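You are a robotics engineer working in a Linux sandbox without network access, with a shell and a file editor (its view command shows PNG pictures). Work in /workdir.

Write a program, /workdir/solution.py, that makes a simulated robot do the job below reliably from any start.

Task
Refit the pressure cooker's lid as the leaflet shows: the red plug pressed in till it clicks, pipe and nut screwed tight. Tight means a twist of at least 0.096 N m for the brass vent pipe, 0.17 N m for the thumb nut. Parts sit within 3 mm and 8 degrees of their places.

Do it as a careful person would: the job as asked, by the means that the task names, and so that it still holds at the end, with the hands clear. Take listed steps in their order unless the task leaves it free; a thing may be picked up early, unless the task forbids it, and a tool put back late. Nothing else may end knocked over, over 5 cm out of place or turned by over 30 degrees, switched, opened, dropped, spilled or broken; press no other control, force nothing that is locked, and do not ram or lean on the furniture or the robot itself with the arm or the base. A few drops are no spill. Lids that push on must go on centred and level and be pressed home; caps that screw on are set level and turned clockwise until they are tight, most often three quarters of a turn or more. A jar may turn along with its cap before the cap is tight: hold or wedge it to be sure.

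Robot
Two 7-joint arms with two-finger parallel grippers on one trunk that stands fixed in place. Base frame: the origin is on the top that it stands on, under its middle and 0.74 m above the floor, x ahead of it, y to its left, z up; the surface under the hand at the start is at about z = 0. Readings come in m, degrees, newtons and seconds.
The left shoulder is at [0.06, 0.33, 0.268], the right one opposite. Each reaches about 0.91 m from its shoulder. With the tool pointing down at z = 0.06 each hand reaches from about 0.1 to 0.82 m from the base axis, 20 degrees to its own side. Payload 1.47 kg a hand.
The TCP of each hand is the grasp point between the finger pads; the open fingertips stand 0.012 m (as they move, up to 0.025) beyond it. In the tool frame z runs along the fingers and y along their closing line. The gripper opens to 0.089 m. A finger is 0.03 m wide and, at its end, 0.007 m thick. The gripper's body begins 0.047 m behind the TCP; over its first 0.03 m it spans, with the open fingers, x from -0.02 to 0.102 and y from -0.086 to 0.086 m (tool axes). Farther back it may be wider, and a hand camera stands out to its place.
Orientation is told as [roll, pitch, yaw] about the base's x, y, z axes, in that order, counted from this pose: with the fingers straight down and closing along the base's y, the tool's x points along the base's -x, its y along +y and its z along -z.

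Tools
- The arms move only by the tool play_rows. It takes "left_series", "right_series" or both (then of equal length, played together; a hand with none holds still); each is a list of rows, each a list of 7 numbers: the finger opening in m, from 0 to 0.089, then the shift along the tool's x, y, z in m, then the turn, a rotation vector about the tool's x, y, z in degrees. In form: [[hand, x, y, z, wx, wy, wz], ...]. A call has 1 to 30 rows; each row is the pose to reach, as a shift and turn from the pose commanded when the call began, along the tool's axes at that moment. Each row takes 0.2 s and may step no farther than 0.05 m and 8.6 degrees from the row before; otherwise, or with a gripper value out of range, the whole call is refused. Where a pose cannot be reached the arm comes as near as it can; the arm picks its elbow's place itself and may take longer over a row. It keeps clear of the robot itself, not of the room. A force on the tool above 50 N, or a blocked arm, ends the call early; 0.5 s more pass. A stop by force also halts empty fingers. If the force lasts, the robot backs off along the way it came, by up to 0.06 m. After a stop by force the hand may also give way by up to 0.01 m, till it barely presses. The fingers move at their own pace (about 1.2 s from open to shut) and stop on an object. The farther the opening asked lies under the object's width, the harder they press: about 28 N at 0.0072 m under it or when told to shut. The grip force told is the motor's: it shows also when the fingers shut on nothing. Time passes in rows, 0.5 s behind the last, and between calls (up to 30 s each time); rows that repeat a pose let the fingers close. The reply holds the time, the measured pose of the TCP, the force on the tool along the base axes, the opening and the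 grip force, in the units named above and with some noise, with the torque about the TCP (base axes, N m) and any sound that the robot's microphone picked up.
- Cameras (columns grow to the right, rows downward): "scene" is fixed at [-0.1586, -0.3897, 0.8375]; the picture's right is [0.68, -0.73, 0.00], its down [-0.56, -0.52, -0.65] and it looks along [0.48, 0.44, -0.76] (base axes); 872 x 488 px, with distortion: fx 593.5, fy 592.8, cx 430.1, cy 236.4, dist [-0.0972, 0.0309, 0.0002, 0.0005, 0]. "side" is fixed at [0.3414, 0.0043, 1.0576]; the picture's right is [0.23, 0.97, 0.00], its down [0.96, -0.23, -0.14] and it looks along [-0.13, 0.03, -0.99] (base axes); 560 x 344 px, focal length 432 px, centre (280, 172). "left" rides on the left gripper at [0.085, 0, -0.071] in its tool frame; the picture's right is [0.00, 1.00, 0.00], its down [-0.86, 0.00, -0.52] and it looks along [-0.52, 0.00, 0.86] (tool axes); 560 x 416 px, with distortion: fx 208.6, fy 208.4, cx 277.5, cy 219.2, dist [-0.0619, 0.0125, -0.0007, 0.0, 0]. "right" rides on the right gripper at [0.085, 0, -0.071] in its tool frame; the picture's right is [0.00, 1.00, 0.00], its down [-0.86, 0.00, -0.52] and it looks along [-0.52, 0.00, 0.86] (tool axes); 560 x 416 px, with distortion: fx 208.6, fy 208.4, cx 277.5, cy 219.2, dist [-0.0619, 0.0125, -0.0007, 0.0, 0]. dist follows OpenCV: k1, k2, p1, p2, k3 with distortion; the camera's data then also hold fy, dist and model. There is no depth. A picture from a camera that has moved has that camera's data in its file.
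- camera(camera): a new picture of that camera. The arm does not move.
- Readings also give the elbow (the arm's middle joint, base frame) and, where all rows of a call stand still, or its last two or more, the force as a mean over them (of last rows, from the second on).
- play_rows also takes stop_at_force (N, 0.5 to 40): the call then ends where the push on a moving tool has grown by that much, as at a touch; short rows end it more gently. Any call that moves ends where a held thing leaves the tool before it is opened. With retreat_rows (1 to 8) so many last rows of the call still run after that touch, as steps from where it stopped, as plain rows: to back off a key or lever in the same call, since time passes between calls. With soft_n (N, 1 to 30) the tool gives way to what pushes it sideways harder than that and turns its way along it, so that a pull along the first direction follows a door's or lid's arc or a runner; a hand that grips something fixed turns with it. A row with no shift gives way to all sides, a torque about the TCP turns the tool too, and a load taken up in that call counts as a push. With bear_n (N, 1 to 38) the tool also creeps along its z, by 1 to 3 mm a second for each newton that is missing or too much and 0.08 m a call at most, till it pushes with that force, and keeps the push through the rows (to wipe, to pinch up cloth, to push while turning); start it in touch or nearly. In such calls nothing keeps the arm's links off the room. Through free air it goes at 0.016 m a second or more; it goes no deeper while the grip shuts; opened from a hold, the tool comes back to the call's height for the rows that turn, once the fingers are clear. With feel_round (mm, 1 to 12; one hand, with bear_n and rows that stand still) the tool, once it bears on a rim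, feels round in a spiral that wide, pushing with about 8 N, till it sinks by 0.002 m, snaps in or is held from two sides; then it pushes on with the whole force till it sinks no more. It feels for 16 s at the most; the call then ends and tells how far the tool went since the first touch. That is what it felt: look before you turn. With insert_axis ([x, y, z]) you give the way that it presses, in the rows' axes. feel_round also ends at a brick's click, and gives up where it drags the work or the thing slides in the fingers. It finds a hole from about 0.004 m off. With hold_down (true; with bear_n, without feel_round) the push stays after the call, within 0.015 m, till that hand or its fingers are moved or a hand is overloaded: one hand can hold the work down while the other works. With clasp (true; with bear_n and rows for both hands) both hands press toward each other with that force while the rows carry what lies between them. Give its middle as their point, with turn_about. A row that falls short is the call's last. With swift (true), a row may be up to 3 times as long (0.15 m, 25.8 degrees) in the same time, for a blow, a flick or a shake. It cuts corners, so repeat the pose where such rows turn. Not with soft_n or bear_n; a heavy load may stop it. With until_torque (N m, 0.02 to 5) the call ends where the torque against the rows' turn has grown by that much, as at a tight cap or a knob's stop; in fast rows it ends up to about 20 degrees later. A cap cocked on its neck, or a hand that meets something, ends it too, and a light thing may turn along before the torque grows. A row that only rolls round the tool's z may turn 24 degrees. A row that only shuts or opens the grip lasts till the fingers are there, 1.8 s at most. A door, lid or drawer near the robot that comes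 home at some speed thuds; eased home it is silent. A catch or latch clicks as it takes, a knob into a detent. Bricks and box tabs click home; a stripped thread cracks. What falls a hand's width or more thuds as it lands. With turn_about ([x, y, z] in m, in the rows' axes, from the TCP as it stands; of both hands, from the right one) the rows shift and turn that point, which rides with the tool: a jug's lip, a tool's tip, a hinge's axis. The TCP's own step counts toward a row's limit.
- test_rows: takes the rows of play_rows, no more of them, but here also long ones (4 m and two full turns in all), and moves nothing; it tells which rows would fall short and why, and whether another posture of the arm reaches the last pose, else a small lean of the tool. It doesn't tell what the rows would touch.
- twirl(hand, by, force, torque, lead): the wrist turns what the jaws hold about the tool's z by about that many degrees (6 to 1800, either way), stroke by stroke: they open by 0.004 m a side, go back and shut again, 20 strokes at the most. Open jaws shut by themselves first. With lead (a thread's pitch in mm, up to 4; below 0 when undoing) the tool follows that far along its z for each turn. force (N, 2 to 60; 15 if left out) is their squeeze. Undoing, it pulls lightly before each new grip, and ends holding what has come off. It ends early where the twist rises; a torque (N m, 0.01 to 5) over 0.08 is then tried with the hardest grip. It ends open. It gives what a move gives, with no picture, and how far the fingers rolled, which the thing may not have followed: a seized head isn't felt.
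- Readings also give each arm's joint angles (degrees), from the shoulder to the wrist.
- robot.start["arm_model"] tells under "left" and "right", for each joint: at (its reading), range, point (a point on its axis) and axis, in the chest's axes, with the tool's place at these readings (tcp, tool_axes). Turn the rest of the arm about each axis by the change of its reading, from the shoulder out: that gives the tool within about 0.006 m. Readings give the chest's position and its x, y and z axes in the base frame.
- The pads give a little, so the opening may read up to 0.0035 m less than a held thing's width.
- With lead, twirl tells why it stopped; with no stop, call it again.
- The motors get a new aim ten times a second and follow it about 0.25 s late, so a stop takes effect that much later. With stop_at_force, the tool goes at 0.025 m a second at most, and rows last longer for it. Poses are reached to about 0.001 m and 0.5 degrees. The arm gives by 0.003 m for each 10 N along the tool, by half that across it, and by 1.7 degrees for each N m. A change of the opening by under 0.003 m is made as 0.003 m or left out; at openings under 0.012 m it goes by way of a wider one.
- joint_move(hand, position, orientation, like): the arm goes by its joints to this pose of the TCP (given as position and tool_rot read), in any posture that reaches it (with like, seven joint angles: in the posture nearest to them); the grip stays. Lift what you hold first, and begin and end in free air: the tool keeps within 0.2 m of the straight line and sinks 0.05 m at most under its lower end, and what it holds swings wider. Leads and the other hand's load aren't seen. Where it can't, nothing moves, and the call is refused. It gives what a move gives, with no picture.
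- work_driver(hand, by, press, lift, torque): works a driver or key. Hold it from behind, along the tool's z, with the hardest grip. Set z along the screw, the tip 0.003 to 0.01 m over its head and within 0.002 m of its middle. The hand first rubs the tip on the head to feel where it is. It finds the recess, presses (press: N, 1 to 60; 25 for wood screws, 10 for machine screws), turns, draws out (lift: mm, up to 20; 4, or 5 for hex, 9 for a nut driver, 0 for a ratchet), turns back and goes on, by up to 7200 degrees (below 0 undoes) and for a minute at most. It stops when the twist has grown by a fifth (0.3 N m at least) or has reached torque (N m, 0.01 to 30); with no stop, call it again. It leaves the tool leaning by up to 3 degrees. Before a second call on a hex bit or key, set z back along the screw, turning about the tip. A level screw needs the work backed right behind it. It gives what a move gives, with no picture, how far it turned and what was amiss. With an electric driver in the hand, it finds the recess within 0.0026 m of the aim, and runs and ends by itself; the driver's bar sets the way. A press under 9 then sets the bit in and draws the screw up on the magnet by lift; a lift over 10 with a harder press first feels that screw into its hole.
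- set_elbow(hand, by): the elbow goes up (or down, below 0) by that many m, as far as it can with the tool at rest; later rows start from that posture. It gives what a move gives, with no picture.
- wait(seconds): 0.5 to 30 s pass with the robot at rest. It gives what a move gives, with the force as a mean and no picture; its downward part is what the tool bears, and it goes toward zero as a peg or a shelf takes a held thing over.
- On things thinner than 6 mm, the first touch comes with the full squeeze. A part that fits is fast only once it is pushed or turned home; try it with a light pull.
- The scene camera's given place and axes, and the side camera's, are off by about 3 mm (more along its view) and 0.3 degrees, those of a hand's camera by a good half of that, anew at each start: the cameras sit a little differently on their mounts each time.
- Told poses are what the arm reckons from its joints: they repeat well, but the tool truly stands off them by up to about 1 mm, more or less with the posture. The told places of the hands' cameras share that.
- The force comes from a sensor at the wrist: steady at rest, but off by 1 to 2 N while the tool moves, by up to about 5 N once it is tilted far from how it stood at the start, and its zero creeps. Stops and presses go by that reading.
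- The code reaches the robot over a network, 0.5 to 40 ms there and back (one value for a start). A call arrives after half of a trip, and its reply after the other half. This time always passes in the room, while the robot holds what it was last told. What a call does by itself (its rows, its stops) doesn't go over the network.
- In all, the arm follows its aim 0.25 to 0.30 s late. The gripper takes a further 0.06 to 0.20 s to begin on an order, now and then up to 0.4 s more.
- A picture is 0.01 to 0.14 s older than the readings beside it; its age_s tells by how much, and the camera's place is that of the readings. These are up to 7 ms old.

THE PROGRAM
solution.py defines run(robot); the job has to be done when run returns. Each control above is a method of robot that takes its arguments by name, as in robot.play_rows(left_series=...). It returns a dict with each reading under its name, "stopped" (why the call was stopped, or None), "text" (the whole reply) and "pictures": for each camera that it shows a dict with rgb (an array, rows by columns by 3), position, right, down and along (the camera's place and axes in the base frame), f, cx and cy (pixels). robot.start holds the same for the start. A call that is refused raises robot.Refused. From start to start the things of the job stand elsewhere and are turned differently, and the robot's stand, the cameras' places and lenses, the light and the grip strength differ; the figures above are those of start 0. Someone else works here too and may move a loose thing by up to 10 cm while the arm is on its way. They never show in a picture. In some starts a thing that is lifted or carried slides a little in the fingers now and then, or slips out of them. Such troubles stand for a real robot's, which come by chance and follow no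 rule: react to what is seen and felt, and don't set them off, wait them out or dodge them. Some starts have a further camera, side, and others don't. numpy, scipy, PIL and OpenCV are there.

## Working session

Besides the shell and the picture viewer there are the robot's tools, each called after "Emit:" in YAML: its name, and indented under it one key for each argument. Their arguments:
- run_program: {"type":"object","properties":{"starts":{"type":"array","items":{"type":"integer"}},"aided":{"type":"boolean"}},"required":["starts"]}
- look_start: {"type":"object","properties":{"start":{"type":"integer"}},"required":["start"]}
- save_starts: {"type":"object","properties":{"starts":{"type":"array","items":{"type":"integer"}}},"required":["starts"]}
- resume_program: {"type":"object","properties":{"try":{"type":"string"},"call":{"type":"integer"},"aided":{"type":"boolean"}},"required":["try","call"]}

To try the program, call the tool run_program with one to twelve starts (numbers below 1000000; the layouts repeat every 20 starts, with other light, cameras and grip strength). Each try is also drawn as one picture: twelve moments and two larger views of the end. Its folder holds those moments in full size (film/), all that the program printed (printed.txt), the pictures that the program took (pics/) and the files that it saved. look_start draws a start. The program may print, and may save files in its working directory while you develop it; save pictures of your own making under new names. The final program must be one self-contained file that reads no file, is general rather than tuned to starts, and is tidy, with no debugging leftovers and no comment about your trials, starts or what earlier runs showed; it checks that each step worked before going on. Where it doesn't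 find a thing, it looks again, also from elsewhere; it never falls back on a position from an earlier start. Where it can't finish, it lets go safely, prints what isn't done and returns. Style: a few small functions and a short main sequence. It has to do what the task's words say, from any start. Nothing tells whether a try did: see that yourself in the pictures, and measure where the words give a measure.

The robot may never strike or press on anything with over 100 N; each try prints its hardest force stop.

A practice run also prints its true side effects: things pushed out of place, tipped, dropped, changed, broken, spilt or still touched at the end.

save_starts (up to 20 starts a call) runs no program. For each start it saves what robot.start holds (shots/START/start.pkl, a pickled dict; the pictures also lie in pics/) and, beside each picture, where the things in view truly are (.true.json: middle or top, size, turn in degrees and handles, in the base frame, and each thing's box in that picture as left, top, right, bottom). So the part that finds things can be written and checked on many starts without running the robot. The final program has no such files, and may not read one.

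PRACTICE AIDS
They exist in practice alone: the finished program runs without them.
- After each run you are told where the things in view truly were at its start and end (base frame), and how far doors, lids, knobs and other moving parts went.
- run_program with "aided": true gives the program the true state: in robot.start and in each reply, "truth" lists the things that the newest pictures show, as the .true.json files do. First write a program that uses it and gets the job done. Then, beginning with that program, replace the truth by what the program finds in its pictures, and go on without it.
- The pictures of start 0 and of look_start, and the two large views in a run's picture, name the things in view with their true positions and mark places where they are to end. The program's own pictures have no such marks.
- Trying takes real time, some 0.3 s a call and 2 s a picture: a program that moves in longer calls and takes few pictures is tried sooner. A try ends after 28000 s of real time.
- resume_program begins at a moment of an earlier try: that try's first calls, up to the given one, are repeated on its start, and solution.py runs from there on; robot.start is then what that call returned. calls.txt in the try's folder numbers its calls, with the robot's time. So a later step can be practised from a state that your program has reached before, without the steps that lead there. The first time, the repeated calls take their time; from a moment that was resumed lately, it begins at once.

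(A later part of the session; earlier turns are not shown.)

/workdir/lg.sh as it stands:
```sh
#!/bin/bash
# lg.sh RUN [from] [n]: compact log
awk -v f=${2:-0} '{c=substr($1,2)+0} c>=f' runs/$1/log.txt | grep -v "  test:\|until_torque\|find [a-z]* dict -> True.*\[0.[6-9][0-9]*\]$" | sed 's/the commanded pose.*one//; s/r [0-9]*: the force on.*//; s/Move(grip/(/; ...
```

```bash
cd /workdir && ./lg.sh 028_start13 536 24; echo; ./lg.sh 028_start3 130 12;  ./lg.sh 028_start3 470 62
```

```text
c536 t788 HEARD thud
c536 t788      {} [332.   75.3 149. ] 135.6 F [-0.5, 1.0, -0.8] Mz 0.0 gap 0.0232 r 9: the held thing left the tool; the c
c536 t788 SETBACK the left hand did not get through: stopped in row 9 (left hand): the held thing left the tool;  (0.0232, 0.0)
c564 t831 find weight dict -> True [273.2 99.9 16.0 0.0 180] <weight 275 101 f0 y-124 t180> [0.39, 0.0, 0.0, 0.0, 0.57, 0.0, 0.0, 0.0, 0.0, 0.58, 0.0, 0.0]
c569 t850 plan weight False -> (L ([275.6 113.5 28.6 80.0 55] w29/43 goal[250.0 90.0 18.0 38.3 105] 0)) 
c575 t858 find weight list -> True [273.5 101.6 16.0 0.0 180] <weight 275 101 f0 y-124 t180> [0.65]
c575 t858 pick L weight w 0.0432
c577 t858 plan weight False -> (L ([275.9 115.3 28.6 80.0 55] w29/43 goal[250.0 90.0 18.0 38.3 105] 0)) 
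c583 t863 find weight list -> True [271.7 100.8 16.0 0.0 180] <weight 275 101 f0 y-124 t180> [0.64]
c583 t863 pick L weight w 0.0432
c585 t863 plan weight False -> (L ([274.1 114.5 28.6 80.0 55] w29/43 goal[250.0 90.0 18.0 38.3 105] 0)) 
c591 t868 find weight list -> True [273.2 101.4 16.0 0.0 180] <weight 275 101 f0 y-124 t180> [0.65]
c591 t868 pick L weight w 0.0432
c593 t868 plan weight False -> (L ([275.6 115.1 28.6 80.0 55] w29/43 goal[250.0 90.0 18.0 38.3 105] 0)) 
c599 t873 find weight list -> True [272.6 101.2 16.0 0.0 180] <weight 275 101 f0 y-124 t180> [0.65]
c599 t873 pick L weight w 0.0432
c601 t873 plan weight False -> (L ([275.0 114.9 28.6 80.0 55] w29/43 goal[250.0 90.0 18.0 38.3 105] 0)) 
c607 t878 find weight list -> True [272.6 101.3 16.0 0.0 180] <weight 275 101 f0 y-124 t180> [0.65]
c607 t878 pick L weight w 0.0432
c609 t878 plan weight False -> (L ([275.0 115.0 28.6 80.0 55] w29/43 goal[250.0 90.0 18.0 38.3 105] 0)) 
c615 t882 find weight list -> True [272.3 101.1 16.0 0.0 180] <weight 275 101 f0 y-124 t180> [0.65]
c615 t882 pick L weight w 0.0432
c617 t882 plan weight False -> (L ([274.7 114.8 28.6 80.0 55] w29/43 goal[250.0 90.0 18.0 38.3 105] 0)) 
c623 t887 find weight list -> True [273.0 101.4 16.0 0.0 180] <weight 275 101 f0 y-124 t180> [0.65]

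c130 t195 find pipe list -> True [117.7 86.4 9.3 -16.8 90] <pipe 118 85 f0 y-19 t90> [0.79]
c138 t205 pick L pipe -> ([121.6 85.4 31.8 163.1 -35] w19/33 goal[310.0 180.0 9.3 59.0 90] 0) w 0.0188
c140 t208 HEARD thud
c140 t208      {} [300.9 169.6 130.2] -127.8 F [-0.5, -0.7, 0.5] Mz 0.0 gap 0.0 r 11: the held thing left the tool; the 
c140 t208 SETBACK the left hand did not get through: stopped in row 11 (left hand): the held thing left the tool;  (0.0, 0.0887)
c169 t252 find pipe dict -> True [405.4 253.0 9.3 41.3 90] <pipe 405 254 f-3 y131 t90> [0.75, 0.0, 0.0, 0.0]
c174 t271 plan pipe False -> (L ([405.4 253.0 28.0 131.3 0] w37/51 goal[430.0 240.0 9.3 166.3 90] 0)) 
c179 t278 find pipe list -> True [405.3 253.4 9.3 40.0 90] <pipe 405 254 f-3 y131 t90> [0.82]
c186 t287 pick L pipe -> ([405.3 253.8 27.9 130.2 0] w37/51 goal[430.0 240.0 9.3 166.3 90] 0) w 0.0369
c193 t297 put_down 
c200 t302 plan pipe False -> (L ([433.4 239.2 28.0 166.3 0] w19/33 goal[340.0 180.0 9.3 241.8 90] 0)) 
c205 t310 find pipe list -> True [432.3 239.3 9.3 167.1 90] <pipe 430 239 f-4 y-103 t90> [0.78]
c473 t699      {'stop_at_force': 4} [ 267.  -427.6   43.1] -122.3 F [-0.5, 0.3, 0.2] Mz 0.02 gap 0.0448 
c473 t699 SETBACK the fingers met something at the handle (0.0, 0.0448)
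c481 t705 plan handle False -> (R ([264.8 -430.9 31.6 57.7 20] w31/45 goal[340.0 -510.0 8.0 417.3 0] 0)) 
c486 t711 find handle list -> True [205.5 -449.6 8.0 233.7 0] <handle 196 -460 f0 y-126 t0> [0.69]
c486 t711 pick R handle w 0.0448
c493 t715 plan handle False -> (R ([200.8 -455.8 32.1 53.7 -35] w31/45 goal[340.0 -510.0 8.0 417.3 0] 0)) 
c498 t721 find handle list -> True [195.1 -462.2 8.0 233.4 0] <handle 196 -460 f0 y-126 t0> [0.85]
c498 t721 pick R handle w 0.0448
c505 t726 plan handle False -> (R ([190.5 -468.4 32.1 53.4 -35] w31/45 goal[340.0 -510.0 8.0 417.3 0] 0)) 
c510 t732 find handle list -> True [195.6 -461.1 8.0 233.2 0] <handle 196 -460 f0 y-126 t0> [0.84]
c518 t742 pick R handle -> ([190.8 -467.3 32.4 53.0 -35] w31/45 goal[340.0 -510.0 8.0 417.3 0] 0) w 0.0312
c526 t754 put_down 
c528 t754 plan handle False -> (R ([313.0 -552.1 28.0 57.3 0] w28/42 goal[155.2 -34.7 38.0 1591.1 0] 0)) 
c535 t764 find handle list -> True [340.4 -512.2 8.0 417.1 0] <handle 340 -511 f0 y57 t0> [0.81]
c543 t774 pick R handle -> ([313.1 -554.3 27.6 57.3 0] w28/42 goal[155.2 -34.7 38.0 1591.1 0] 0) w 0.0279
c547 t780 sight_lid R View -> True [253.6 -91.5 13.2 1591.0 0] <lid 254 -90 f0 y151 t0> agree 0.78
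c547 t780 aim -> [198.6 -59.5 57.6 151.2 0] <handle 127 -87 f104 y152 t0>[127.8 -86.8 112.5 511.0 0] off [-0.4  1.3]
c552 t787      {'stop_at_force': 3} [199.1 -59.2  57.5] 151.2 F [-1.1, 0.0, 0.5] Mz 0.01 gap 0.0279 
c552 t787 insert [198.6 -59.5 57.6 151.2 0] -> True [199.1 -59.2 57.5 151.2 0]
c554 t789 fit handle 
c556 t789 plan nut False -> (R ([373.8 -370.6 28.0 180.0 0] w25/39 goal[192.4 -57.6 59.0 154.1 0] 180)) 
c561 t796 find nut list -> True [374.1 -370.4 7.0 0.0 0] <nut 374 -369 f0 y-173 t0> [0.9]
c568 t805      {} [ 374.  -370.7  112.2] -179.9 F [-0.6, 0.4, -0.8] Mz -0.01 gap 0.0 r 2: the held thing left the tool; the c
c568 t805 SETBACK the right hand did not get through: stopped in row 2 (right hand): the held thing left the tool;  (0.0, 0.0)
c598 t853 find nut dict -> True [376.7 -389.6 7.0 0.0 0] <nut 374 -369 f0 y-173 t0> [0.86, 0.0, 0.0, 0.36]
c602 t865 plan nut False -> (R ([376.7 -389.6 28.0 165.0 0] w25/39 goal[193.1 -57.7 59.0 169.0 0] 180)) 
c607 t871 find nut list -> True [376.5 -389.3 7.0 0.0 0] <nut 374 -369 f0 y-173 t0> [0.88]
c616 t882 pick R nut -> ([377.0 -389.2 27.8 165.0 -0] w25/39 goal[193.1 -57.7 59.0 169.0 0] 180) w 0.0249
c621 t890 sight_lid R View -> True [253.9 -90.9 13.2 1951.4 0] <lid 254 -89 f0 y151 t0> agree 0.63
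c621 t890 stud [-0.3  0.3]
c621 t890 aim -> [190.9 -55.3 79.8 334.0 -0] <nut 194 -58 f127 y5 t179>[193.0 -57.8 134.0 168.8 -0] off [ 2.1 -1.4]
c626 t898      {'bear_n': 6} [191.3 -54.6  73.8] -25.7 F [-1.6, -1.8, 5.8] Mz -0.02 gap 0.0249 
c628 t899 SETBACK the nut is upside down (0.0, 0.0249)
c633 t905      {'stop_at_force': 4} [ 339.7 -240.    27.7] -72.2 F [-0.1, 0.4, 0.1] Mz -0.01 gap 0.0249 
c635 t908 put_down 
c637 t908 plan nut False -> (R ([338.3 -253.8 28.6 262.8 55] w25/39 goal[340.0 -240.0 13.9 287.8 105] 0)) 
c643 t914 find nut list -> True [340.4 -242.8 7.0 122.8 180] <nut 340 -241 f0 y-37 t180> [0.79]
c643 t914 pick R nut w 0.0388
c645 t914 plan nut False -> (R ([338.7 -256.6 28.6 262.8 55] w25/39 goal[340.0 -240.0 13.9 287.8 105] 0)) 
c651 t919 find nut list -> True [340.6 -243.0 7.0 122.8 180] <nut 340 -241 f0 y-37 t180> [0.8]
c651 t919 pick R nut w 0.0388
c653 t919 plan nut False -> (R ([338.9 -256.8 28.6 262.8 55] w25/39 goal[340.0 -240.0 13.9 287.8 105] 0)) 
c659 t924 find nut list -> True [340.3 -242.3 7.0 122.8 180] <nut 340 -241 f0 y-37 t180> [0.81]
c659 t924 pick R nut w 0.0388
c661 t924 plan nut False -> (R ([338.6 -256.1 28.6 262.8 55] w25/39 goal[340.0 -240.0 13.9 287.8 105] 0)) 
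c667 t929 find nut list -> True [340.3 -242.6 7.0 122.8 180] <nut 340 -241 f0 y-37 t180> [0.81]
c667 t929 pick R nut w 0.0388
c669 t929 plan nut False -> (R ([338.5 -256.4 28.6 262.8 55] w25/39 goal[340.0 -240.0 13.9 287.8 105] 0)) 
c675 t934 find nut list -> True [340.1 -242.9 7.0 122.8 180] <nut 340 -241 f0 y-37 t180> [0.81]
c675 t934 pick R nut w 0.0388
c677 t934 plan nut False -> (R ([338.4 -256.7 28.6 262.8 55] w25/39 goal[340.0 -240.0 13.9 287.8 105] 0)) 
c683 t938 find nut list -> True [340.1 -242.7 7.0 122.8 180] <nut 340 -241 f0 y-37 t180> [0.79]
c683 t938 pick R nut w 0.0388
c685 t938 plan nut False -> (R ([338.4 -256.4 28.6 262.8 55] w25/39 goal[340.0 -240.0 13.9 287.8 105] 0)) 
c691 t943 find nut list -> True [340.4 -242.3 7.0 122.8 180] <nut 340 -241 f0 y-37 t180> [0.8]
c691 t943 pick R nut w 0.0388
c693 t943 plan nut False -> (R ([338.7 -256.1 28.6 262.8 55] w25/39 goal[340.0 -240.0 13.9 287.8 105] 0)) 
c699 t948 find nut list -> True [340.0 -242.8 7.0 122.8 180] <nut 340 -241 f0 y-37 t180> [0.8]
c699 t948 pick R nut w 0.0388
c701 t948 plan nut False -> (R ([338.3 -256.6 28.6 262.8 55] w25/39 goal[340.0 -240.0 13.9 287.8 105] 0)) 
c707 t953 find nut list -> True [340.4 -242.4 7.0 122.8 180] <nut 340 -241 f0 y-37 t180> [0.8]
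c707 t953 pick R nut w 0.0388
```

```bash
cd /workdir && ./lg.sh 028_start7 110 200 | grep -v "stop_at\|put_down\|sight_lid\|touch\|bear_n\|tighten" | head -90
```

```text
c112 t182 SETBACK the pin is not in the fingers (0.0, 0.0077)
c141 t227 find pin dict -> True [269.5 -139.4 6.5 50.1 90] <pin 270 -139 f0 y140 t90> [0.0, 0.0, 0.0, 0.0, 0.75, 0.0, 0.0, 0.0]
c146 t244 plan pin False -> (R ([267.1 -142.3 28.0 230.1 0] w13/27 goal[310.0 -120.0 6.5 -50.0 90] 0)) 
c151 t251 find pin list -> True [269.5 -139.7 6.5 48.7 90] <pin 270 -139 f0 y140 t90> [0.83]
c157 t260 pick R pin -> ([267.4 -142.6 27.6 229.0 0] w13/27 goal[310.0 -120.0 6.5 -50.0 90] 0) w 0.0128
c166 t269 plan pin False -> (R ([323.3 -135.9 27.7 310.0 59] w13/27 goal[310.0 -120.0 10.5 -230.0 0] 0)) 
c173 t280 find pin list -> True [310.4 -120.3 6.5 -46.4 90] <pin 312 -119 f0 y40 t90> [0.85]
c181 t290 pick R pin -> ([324.5 -135.8 27.9 314.0 59] w13/27 goal[310.0 -120.0 10.5 -230.0 0] 0) w 0.0133
c191 t303 plan pin False -> (R ([310.0 -120.0 36.5 220.0 0] w13/27 goal[193.1 21.9 37.5 -200.7 0] 0)) 
c197 t310 find pin list -> True [309.3 -122.4 10.5 -230.0 0] <pin 309 -121 f0 y-144 t0> [0.78]
c205 t320 pick R pin -> ([309.9 -122.1 36.8 220.0 0] w13/27 goal[193.1 21.9 37.5 -200.7 0] 0) w 0.0133
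c209 t324 aim -> [194.3 22.1 63.8 249.2 0] <pin 193 24 f102 y-125 t2>[192.6 21.8 112.6 -200.8 0] off [-0.9 -0.2]
c216 t336 insert [194.3 22.1 63.8 249.2 0] -> True [194.8 20.6 63.2 249.2 0]
c222 t343 fit pin 
c227 t351 plan pipe False -> (L ([171.9 162.9 31.6 145.7 -20] w19/33 goal[310.0 60.0 9.3 42.8 90] 0)) 
c232 t358 find pipe list -> True [168.3 165.0 9.3 144.1 90] <pipe 166 165 f0 y146 t90> [0.78]
c238 t366 pick L pipe -> ([172.2 162.6 30.8 144.2 -20] w19/33 goal[310.0 60.0 9.3 42.8 90] 0) w 0.0189
c247 t376 plan pipe False -> (L ([329.1 77.7 29.6 42.8 50] w6/26 goal[310.0 60.0 18.5 222.8 0] 0)) 
c253 t383 find pipe list -> True [312.6 59.4 9.3 47.3 90] <pipe 312 60 f-2 y-46 t90> [0.76]
c262 t394 pick L pipe -> ([330.5 79.0 29.3 47.7 50] w6/26 goal[310.0 60.0 18.5 222.8 0] 0) w 0.0044
c263 t394      {} [369.4 120.8  93.4] 47.7 F [0.2, -0.6, 0.4] Mz -0.03 gap 0.0 r 1: the held thing left the tool; the c
c263 t394 SETBACK the left hand did not get through: stopped in row 1 (left hand): the held thing left the tool;  (0.0, 0.0)
c291 t436 find pipe dict -> True [397.5 159.1 9.3 230.2 90] <pipe 396 157 f-2 y-38 t90> [0.71, 0.0, 0.0, 0.0]
c296 t452 plan pipe False -> (L ([380.9 139.1 29.6 230.2 50] w6/26 goal[310.0 60.0 18.5 222.8 0] 0)) 
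c302 t461 find pipe list -> True [397.9 159.0 9.3 232.7 90] <pipe 396 157 f-2 y-38 t90> [0.76]
c308 t469 pick L pipe -> ([382.1 138.1 29.7 232.6 50] w6/26 goal[310.0 60.0 18.5 222.8 0] 0) w 0.0068
c317 t478 plan pipe False -> (L ([310.0 60.0 36.5 132.8 0] w19/33 goal[175.5 -21.8 51.5 288.2 0] 180)) 
c323 t486 find pipe list -> True [311.4 59.5 18.5 222.8 0] <pipe 310 60 f0 y-128 t0> [0.77]
c329 t494 pick L pipe -> ([311.7 59.5 37.0 132.6 0] w19/33 goal[175.5 -21.8 51.5 288.2 0] 180) w 0.0189
c333 t498 aim -> [176.9 -20.0 70.0 198.0 0] <pipe 174 -22 f108 y-62 t2>[175.3 -22.2 125.9 288.0 -0] off [-0.5 -0. ]
c337 t505 insert [176.9 -20.0 70.0 198.0 0] -> True [177.3 -20.4 68.8 197.9 0]
c400 t609 fit pipe 
c402 t609 plan weight False -> (L ([372.9 -49.5 40.0 135.0 0] w29/43 goal[177.1 -20.2 66.0 -26.5 0] 0)) 
c407 t615 find weight list -> True [374.0 -48.8 16.0 0.0 0] <weight 373 -49 f0 y57 t0> [0.78]
c413 t624 pick L weight -> ([374.1 -49.2 40.0 135.1 -0] w29/43 goal[177.1 -20.2 66.0 -26.5 0] 0) w 0.0292
c417 t627 aim -> [178.1 -22.0 90.0 108.6 -0] <weight 177 -19 f125 y30 t0>[177.3 -19.6 141.1 -26.3 -0] off [-0.3 -0.5]
c420 t632 insert [178.1 -22.0 90.0 108.6 -0] -> True [178.2 -22.4 90.3 108.3 0]
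c426 t640 fit weight 
c431 t649 plan handle False -> (R ([501.2 -217.8 28.0 170.6 0] w31/45 goal[400.0 -330.0 8.0 270.0 0] 0)) 
c436 t658 find handle list -> True [512.3 -219.8 8.0 170.5 0] <handle 510 -219 f0 y171 t0> [0.79]
c444 t668 pick R handle -> ([504.6 -218.7 28.4 170.3 0] w31/45 goal[400.0 -330.0 8.0 270.0 0] 0) w 0.0320
c446 t672 HEARD thud
c446 t672      {} [ 400.5 -338.2  129.9] -90.0 F [0.0, 0.4, 0.6] Mz 0.0 gap 0.0 r 14: the held thing left the tool; the 
c446 t672 SETBACK the right hand did not get through: stopped in row 14 (right hand): the held thing left the tool;  (0.0, 0.0)
c475 t717 find handle dict -> True [406.5 -335.1 8.0 266.2 0] <handle 407 -335 f0 y-94 t0> [0.78, 0.0, 0.0, 0.0]
c480 t731 plan handle False -> (R ([409.8 -285.2 28.0 266.2 0] w28/42 goal[205.6 -132.9 38.0 1364.2 0] 0)) 
c485 t738 find handle list -> True [407.6 -336.0 8.0 267.1 0] <handle 407 -335 f0 y-94 t0> [0.86]
c491 t747 pick R handle -> ([410.1 -286.1 28.3 267.1 -0] w28/42 goal[205.6 -132.9 38.0 1364.2 0] 0) w 0.0281
c495 t751 aim -> [194.6 -84.9 58.3 284.0 -0] <handle 264 -117 f106 y-76 t0>[263.9 -118.3 113.8 284.5 0] off [-0.4 -1.1]
c500 t762 insert [194.6 -84.9 58.3 284.0 -0] -> True [194.9 -84.3 58.1 283.6 -1]
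c502 t764 fit handle 
c504 t764 plan nut False -> (R ([362.9 -166.8 28.0 210.0 0] w25/39 goal[195.1 -91.2 59.0 120.5 0] 180)) 
c509 t770 find nut list -> True [363.2 -167.5 7.0 0.0 0] <nut 364 -166 f0 y173 t0> [0.91]
c517 t780      {} [ 362.2 -167.1  113.3] -149.9 F [-0.1, 0.1, 0.4] Mz 0.01 gap 0.0 r 2: the held thing left the tool; the c
c517 t780 SETBACK the right hand did not get through: stopped in row 2 (right hand): the held thing left the tool;  (0.0, 0.0)
c546 t826 find lid dict -> True [178.9 -22.6 13.2 284.2 0] <lid 179 -21 f0 y-75 t0> [0.59, 0.39, 0.59, 0.0, 0.0]
c546 t826 find lid dict -> True [178.9 -22.6 13.2 284.2 0] <lid 179 -21 f0 y-75 t0> [0.59, 0.39, 0.59, 0.0, 0.0]
c546 t826 find nut dict -> False None <nut 358 -151 f-5 y-160 t90> [0.0, 0.37, 0.32, 0.31]
c574 t893 find nut dict -> False None <nut 358 -151 f-5 y-160 t90> [0.34, 0.0, 0.39, 0.0]
c602 t946 find nut dict -> False None <nut 358 -151 f-5 y-160 t90> [0.34, 0.0, 0.0, 0.39]
c602 t946 SETBACK not found: nut (None, None)
c630 t1000 find lid dict -> True [178.9 -22.8 13.2 284.3 0] <lid 179 -21 f0 y-75 t0> [0.59, 0.59, 0.39, 0.0, 0.0]
c630 t1000 find lid dict -> True [178.9 -22.8 13.2 284.3 0] <lid 179 -21 f0 y-75 t0> [0.59, 0.59, 0.39, 0.0, 0.0]
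c630 t1000 find nut dict -> False None <nut 358 -151 f-5 y-160 t90> [0.0, 0.36, 0.32, 0.0]
c658 t1062 find nut dict -> False None <nut 358 -151 f-5 y-160 t90> [0.34, 0.0, 0.38, 0.0]
c686 t1114 find nut dict -> False None <nut 358 -151 f-5 y-160 t90> [0.34, 0.0, 0.0, 0.38]
c686 t1114 SETBACK not found: nut (None, None)
c714 t1168 find lid dict -> True [178.8 -22.6 13.2 284.3 0] <lid 179 -21 f0 y-75 t0> [0.59, 0.39, 0.59, 0.0, 0.0]
c714 t1168 find lid dict -> True [178.8 -22.6 13.2 284.3 0] <lid 179 -21 f0 y-75 t0> [0.59, 0.39, 0.59, 0.0, 0.0]
c714 t1168 find nut dict -> False None <nut 358 -151 f-5 y-160 t90> [0.0, 0.38, 0.0, 0.39]
c742 t1232 find nut dict -> False None <nut 358 -151 f-5 y-160 t90> [0.34, 0.0, 0.39, 0.0]
c770 t1283 find nut dict -> False None <nut 358 -151 f-5 y-160 t90> [0.34, 0.0, 0.39, 0.0]
c770 t1283 SETBACK not found: nut (None, None)
c798 t1335 find lid dict -> True [178.8 -22.7 13.2 284.3 0] <lid 179 -21 f0 y-75 t0> [0.59, 0.59, 0.39, 0.0, 0.0]
c798 t1335 find lid dict -> True [178.8 -22.7 13.2 284.3 0] <lid 179 -21 f0 y-75 t0> [0.59, 0.59, 0.39, 0.0, 0.0]
c798 t1335 find nut dict -> True [357.6 -151.1 12.5 -69.8 90] <nut 358 -151 f-5 y-160 t90> [0.0, 0.38, 0.29, 0.7]
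c800 t1335 plan nut False -> (R ([365.9 -173.8 27.7 290.2 59] w25/39 goal[370.0 -120.0 7.0 -55.9 0] 0)) 
c806 t1368 find nut list -> True [358.2 -148.3 12.5 -129.9 90] <nut 358 -151 f-5 y-160 t90> [0.59, 0.5, 0.42, 0.44, 0.32]
c806 t1368 pick R nut w 0.0388
c808 t1368 plan nut False -> (R ([358.2 -148.3 28.0 230.1 0] w25/39 goal[370.0 -120.0 12.5 -55.9 90] 0)) 
c814 t1376 find nut list -> True [358.9 -152.5 12.5 -59.3 90] <nut 358 -151 f-5 y-160 t90> [0.72]
c814 t1376 pick R nut w 0.0388
c816 t1376 plan nut False -> (R ([371.3 -173.3 27.7 300.7 59] w25/39 goal[370.0 -120.0 7.0 -55.9 0] 0)) 
c822 t1384 find nut list -> True [356.0 -148.0 7.0 -59.3 0] <nut 358 -151 f-5 y-160 t90> [0.57, 0.49, 0.42, 0.43, 0.0]
c822 t1384 pick R nut w 0.0388
c824 t1384 plan nut False -> (R ([356.0 -148.0 28.0 210.7 0] w25/39 goal[196.1 -90.6 59.0 60.4 0] 180)) 
c830 t1392 find nut list -> True [357.6 -151.5 12.5 -67.0 90] <nut 358 -151 f-5 y-160 t90> [0.8]
c830 t1392 pick R nut w 0.0388
c832 t1392 plan nut False -> (R ([367.1 -173.7 27.7 293.0 59] w25/39 goal[370.0 -120.0 7.0 -55.9 0] 0)) 
c838 t1399 find nut list -> True [356.1 -147.6 7.0 -67.0 180] <nut 358 -151 f-5 y-160 t90> [0.61]
```

```bash
cd /workdir && ls && wc -l p1.py p2.py p3.py p4.py dbg.py && cat p1.py
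```

```text
b2.py
b3.py
bak
base.py
cal.pkl
dbg.py
e1.py
e10.py
e11.py
e12.py
e13.py
e14.py
e2.py
e3.py
e4.py
e5.py
e6.py
e7.py
e8.py
e9.py
kin.py
lay.py
lg.sh
lidfit.py
mk.sh
mont.py
p1.py
p2.py
p2_old.py
p3.py
p4.py
pics
pp.py
rp.py
runs
shots
solution.py
start0
sv.py
t1.py
t10.py
t11.py
t12.py
t13.py
t14.py
t15.py
t16.py
t2.py
t20.py
t21.py
t22.py
t23.py
t24.py
t25.py
t26.py
t27.py
t28.py
t29.py
t3.py
t30.pkl
t30.py
t31.py
t32.py
t33.py
t34.py
t4.py
t5.py
t6.py
t7.py
t8.py
t9.py
tab.py
truth.py
v
vis.py
x1.py
x2.py
  208 p1.py
  364 p2.py
  297 p3.py
  397 p4.py
   90 dbg.py
 1356 total
"""Refit the pressure cooker's lid: plug, pin, vent pipe, weight, handle and thumb nut.

Lengths are in metres and angles in degrees. A pose, of a hand or of a thing,
is [x, y, z, yaw, pitch] in the base frame.
"""
from collections import namedtuple
from functools import partial
from itertools import islice, product

import cv2
import numpy as np
from scipy import ndimage
from scipy.spatial.transform import Rotation


class Setback(Exception):
    """A step did not work out; it may be tried again after a new look."""


# ---------------------------------------------------------------- geometry

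def axes(pose):
    return Rotation.from_euler('yz', [pose[4], pose[3]], degrees=True).as_matrix()


def placed(points, pose):
    """Points given in a pose's own frame, in the base frame."""
    return np.asarray(points) @ axes(pose).T + pose[:3]


def shifted(pose, offset):
    """The pose moved along its own axes."""
    return np.r_[placed(offset, pose), pose[3:]]


def raised(pose, by):
    return pose + np.array([0, 0, by, 0, 0])


def turned(pose, by):
    return pose + np.array([0, 0, 0, by, 0])


def carried(grip, part, goal):
    """The hand's pose that brings a part, gripped as given, to a goal pose."""
    return np.r_[placed((grip[:3] - part[:3]) @ axes(part), goal), grip[3:] + goal[3:] - part[3:]]


def wrap(angle):
    return (angle + 180) % 360 - 180


def alike(pose, other):
    return np.all(np.abs(pose - other) <= [0.012, 0.012, 0.003, 14, 1])


def steps(start, end, reach=0.04, turn=7.5):
    """Poses on the straight way from start to end, a row apart."""
    way = end - start
    count = int(max(np.linalg.norm(way[:3]) / reach, np.hypot(*way[3:]) / turn)) + 1
    return list(np.linspace(start, end, count + 1)[1:])


# -------------------------------------------------------------------- hands

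TOOL = np.array([-1, 1, -1])    # the tool's axes in those of a hand's pose
TIP = 0.025                     # fingertips beyond the TCP
TWIST = 135                     # how far the wrist may turn from its middle
PARK = (0.3, 0.62, 0.35)
PARK_JOINTS = [-50, -20, 0, 117, 0, 83, 0]


class Hand:
    def __init__(self, robot, name):
        self.robot, self.name = robot, name
        self.side = 1 if name == 'left' else -1
        start = robot.start
        self.shoulder = np.add(start['arm_model'][name]['point'][0], start['chest position'])
        self.base = self.shoulder[:2]
        self.mount = np.zeros(6)    # correction of the camera's place, once measured
        self.load = None            # points of the held part in the hand's frame
        self.sounds = ''
        self.read(start)
        self.gap = min(self.width, 0.089)

    def bearing(self, point):
        return np.degrees(np.arctan2(point[1] - self.base[1], point[0] - self.base[0]))

    def wound(self, pose, near=0):
        """The pose with the yaw that the wrist reaches nearest to this much off its middle."""
        middle = self.bearing(pose) + 180 + near
        return np.r_[pose[:3], middle + wrap(pose[3] - middle), pose[4]]

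    def twist(self, pose):
        return pose[3] - self.bearing(pose) - 180

    def at_ease(self, pose):
        """Whether the wrist is neither turned too far nor folded in too near to the shoulder."""
        x, y, z = (placed([0, 0, 0.247], pose) - self.shoulder) @ axes(pose)
        return abs(self.twist(pose)) <= TWIST and np.hypot(np.hypot(x, y) - 0.076, z) > 0.17

    def holding(self):
        return self.width > self.gap + 0.002

    def read(self, reply, expected=None):
        """Take in a reply. The commanded pose is tracked, as single readings scatter about it."""
        value = lambda key: np.array(reply[f'{self.name}_{key}'], float)
        position, angles = value('position'), value('tool_rot')
        turn = Rotation.from_euler('xyz', angles, degrees=True)
        self.pose = self.wound(np.r_[position, angles[2], angles[1]],
                               self.side * value('joint angles')[6])
        self.width, self.force, self.moment = value('finger_gap'), value('wrist_force'), value('moment')
        self.sounds += str(reply.get('heard') or '')
        self.aim = position, turn
        if expected is not None and np.linalg.norm(position - expected[:3]) < 0.004:
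            meant = Rotation.from_matrix(axes(expected))
            self.aim = (expected[:3] + 0.35 * (position - expected[:3]),
                        meant * Rotation.from_rotvec(0.35 * (meant.inv() * turn).as_rotvec()))
        return reply['stopped'] if 'stopped' in reply else None

    def series(self, poses):
        position, back = self.aim[0], self.aim[1].inv()
        rows, last = [], np.zeros(3)
        for pose in poses:
            turn = (back * Rotation.from_matrix(axes(pose))).as_rotvec(degrees=True)
            other_way = turn * (1 - 360 / max(np.linalg.norm(turn), 1))
            last = min(turn, other_way, key=lambda t: np.linalg.norm(t - last))
            rows.append([self.gap, *TOOL * back.apply(pose[:3] - position), *TOOL * last])
        return {f'{self.name}_series': np.array(rows).tolist()}

    def can_follow(self, legs):
        """Whether the arm reaches all along the way, clear of the robot itself."""
        stride = -(-sum(map(len, legs)) // (30 - len(legs)))
        sparse = [pose for leg in legs for pose in leg[::-stride][::-1]]
        try:
            return 'every row is in reach' in self.robot.test_rows(**self.series(sparse))['text']
        except self.robot.Refused:
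            return False

    def follow(self, poses, **options):
        """Play the poses; returns why the arm stopped early, if it did."""
        for first in range(0, len(poses), 20):
            chunk = poses[first:first + 20]
            reply = self.robot.play_rows(**self.series(chunk), **options)
            stop = self.read(reply, None if reply['stopped'] else chunk[-1])
            if stop:
                return stop

    def move(self, legs):
        """Go through free air, leg by leg."""
        for leg in legs:
            miss = lambda: np.linalg.norm(self.pose[:3] - leg[-1][:3])
            stop = self.follow(leg)
            if not stop and miss() > 0.003:
                stop = self.follow(steps(self.pose, leg[-1]))
            if stop or miss() > 0.01:
                raise Setback(f'the {self.name} hand did not get through: {stop or "out of reach"}')

    def go(self, pose):
        self.move([steps(self.pose, pose)])

    def settle(self, pose):
        """Go to a pose and correct what the joints leave over."""
        for _ in range(3):
            self.move([steps(self.pose, pose) + [pose]])
            if np.linalg.norm(self.pose[:2] - pose[:2]) < 0.0004:
                break

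    def feel(self, pose, force=3):
        """Go slowly toward a pose; true if something was touched on the way."""
        return bool(self.follow(steps(self.pose, pose, 0.004), stop_at_force=force))

    def roll(self, turns, **options):
        """Rows on the spot, turned clockwise by these angles."""
        rows = [[self.gap, 0, 0, 0, 0, 0, float(turn)] for turn in turns]
        return self.read(self.robot.play_rows(**{f'{self.name}_series': rows}, **options))

    def grip(self, gap):
        self.gap = float(gap)
        self.roll([0])

    def swing(self, start, end, draw=0):
        """Poses from start to end on an arc about the arm's own base, drawn in by a share on the way."""
        polar = lambda p: np.r_[np.linalg.norm(p[:2] - self.base), np.radians(self.bearing(p)), p[2:]]
        count = len(steps(start, end, 0.028 / (1 + draw)))
        arc = np.linspace(polar(start), polar(end), count + 1)
        arc[:, 0] += draw * (0.28 - arc[:, 0]) * np.sin(np.linspace(0, np.pi, count + 1))
        return [np.r_[self.base + p[0] * np.array([np.cos(p[1]), np.sin(p[1])]), p[2:]] for p in arc[1:]]

    def parking(self):
        place = np.multiply(PARK, [1, self.side, 1])
        return np.r_[place, self.bearing(place) + 180, 0]

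    def parked(self):
        return np.linalg.norm(self.pose[:3] - self.parking()[:3]) < 0.02

    def straighten(self):
        """Give the parked arm its plain posture again."""
        place = self.parking()
        try:
            self.read(self.robot.joint_move(hand=self.name, position=place[:3].tolist(), like=PARK_JOINTS,
                                            orientation=[0, 0, float(wrap(place[3]))]))
        except self.robot.Refused:
            pass

    def picture(self):
        self.read(self.robot.wait(seconds=0.5), np.r_[self.aim[0], self.pose[3:]])
        return self.robot.camera(camera=self.name)['pictures'][self.name]
```

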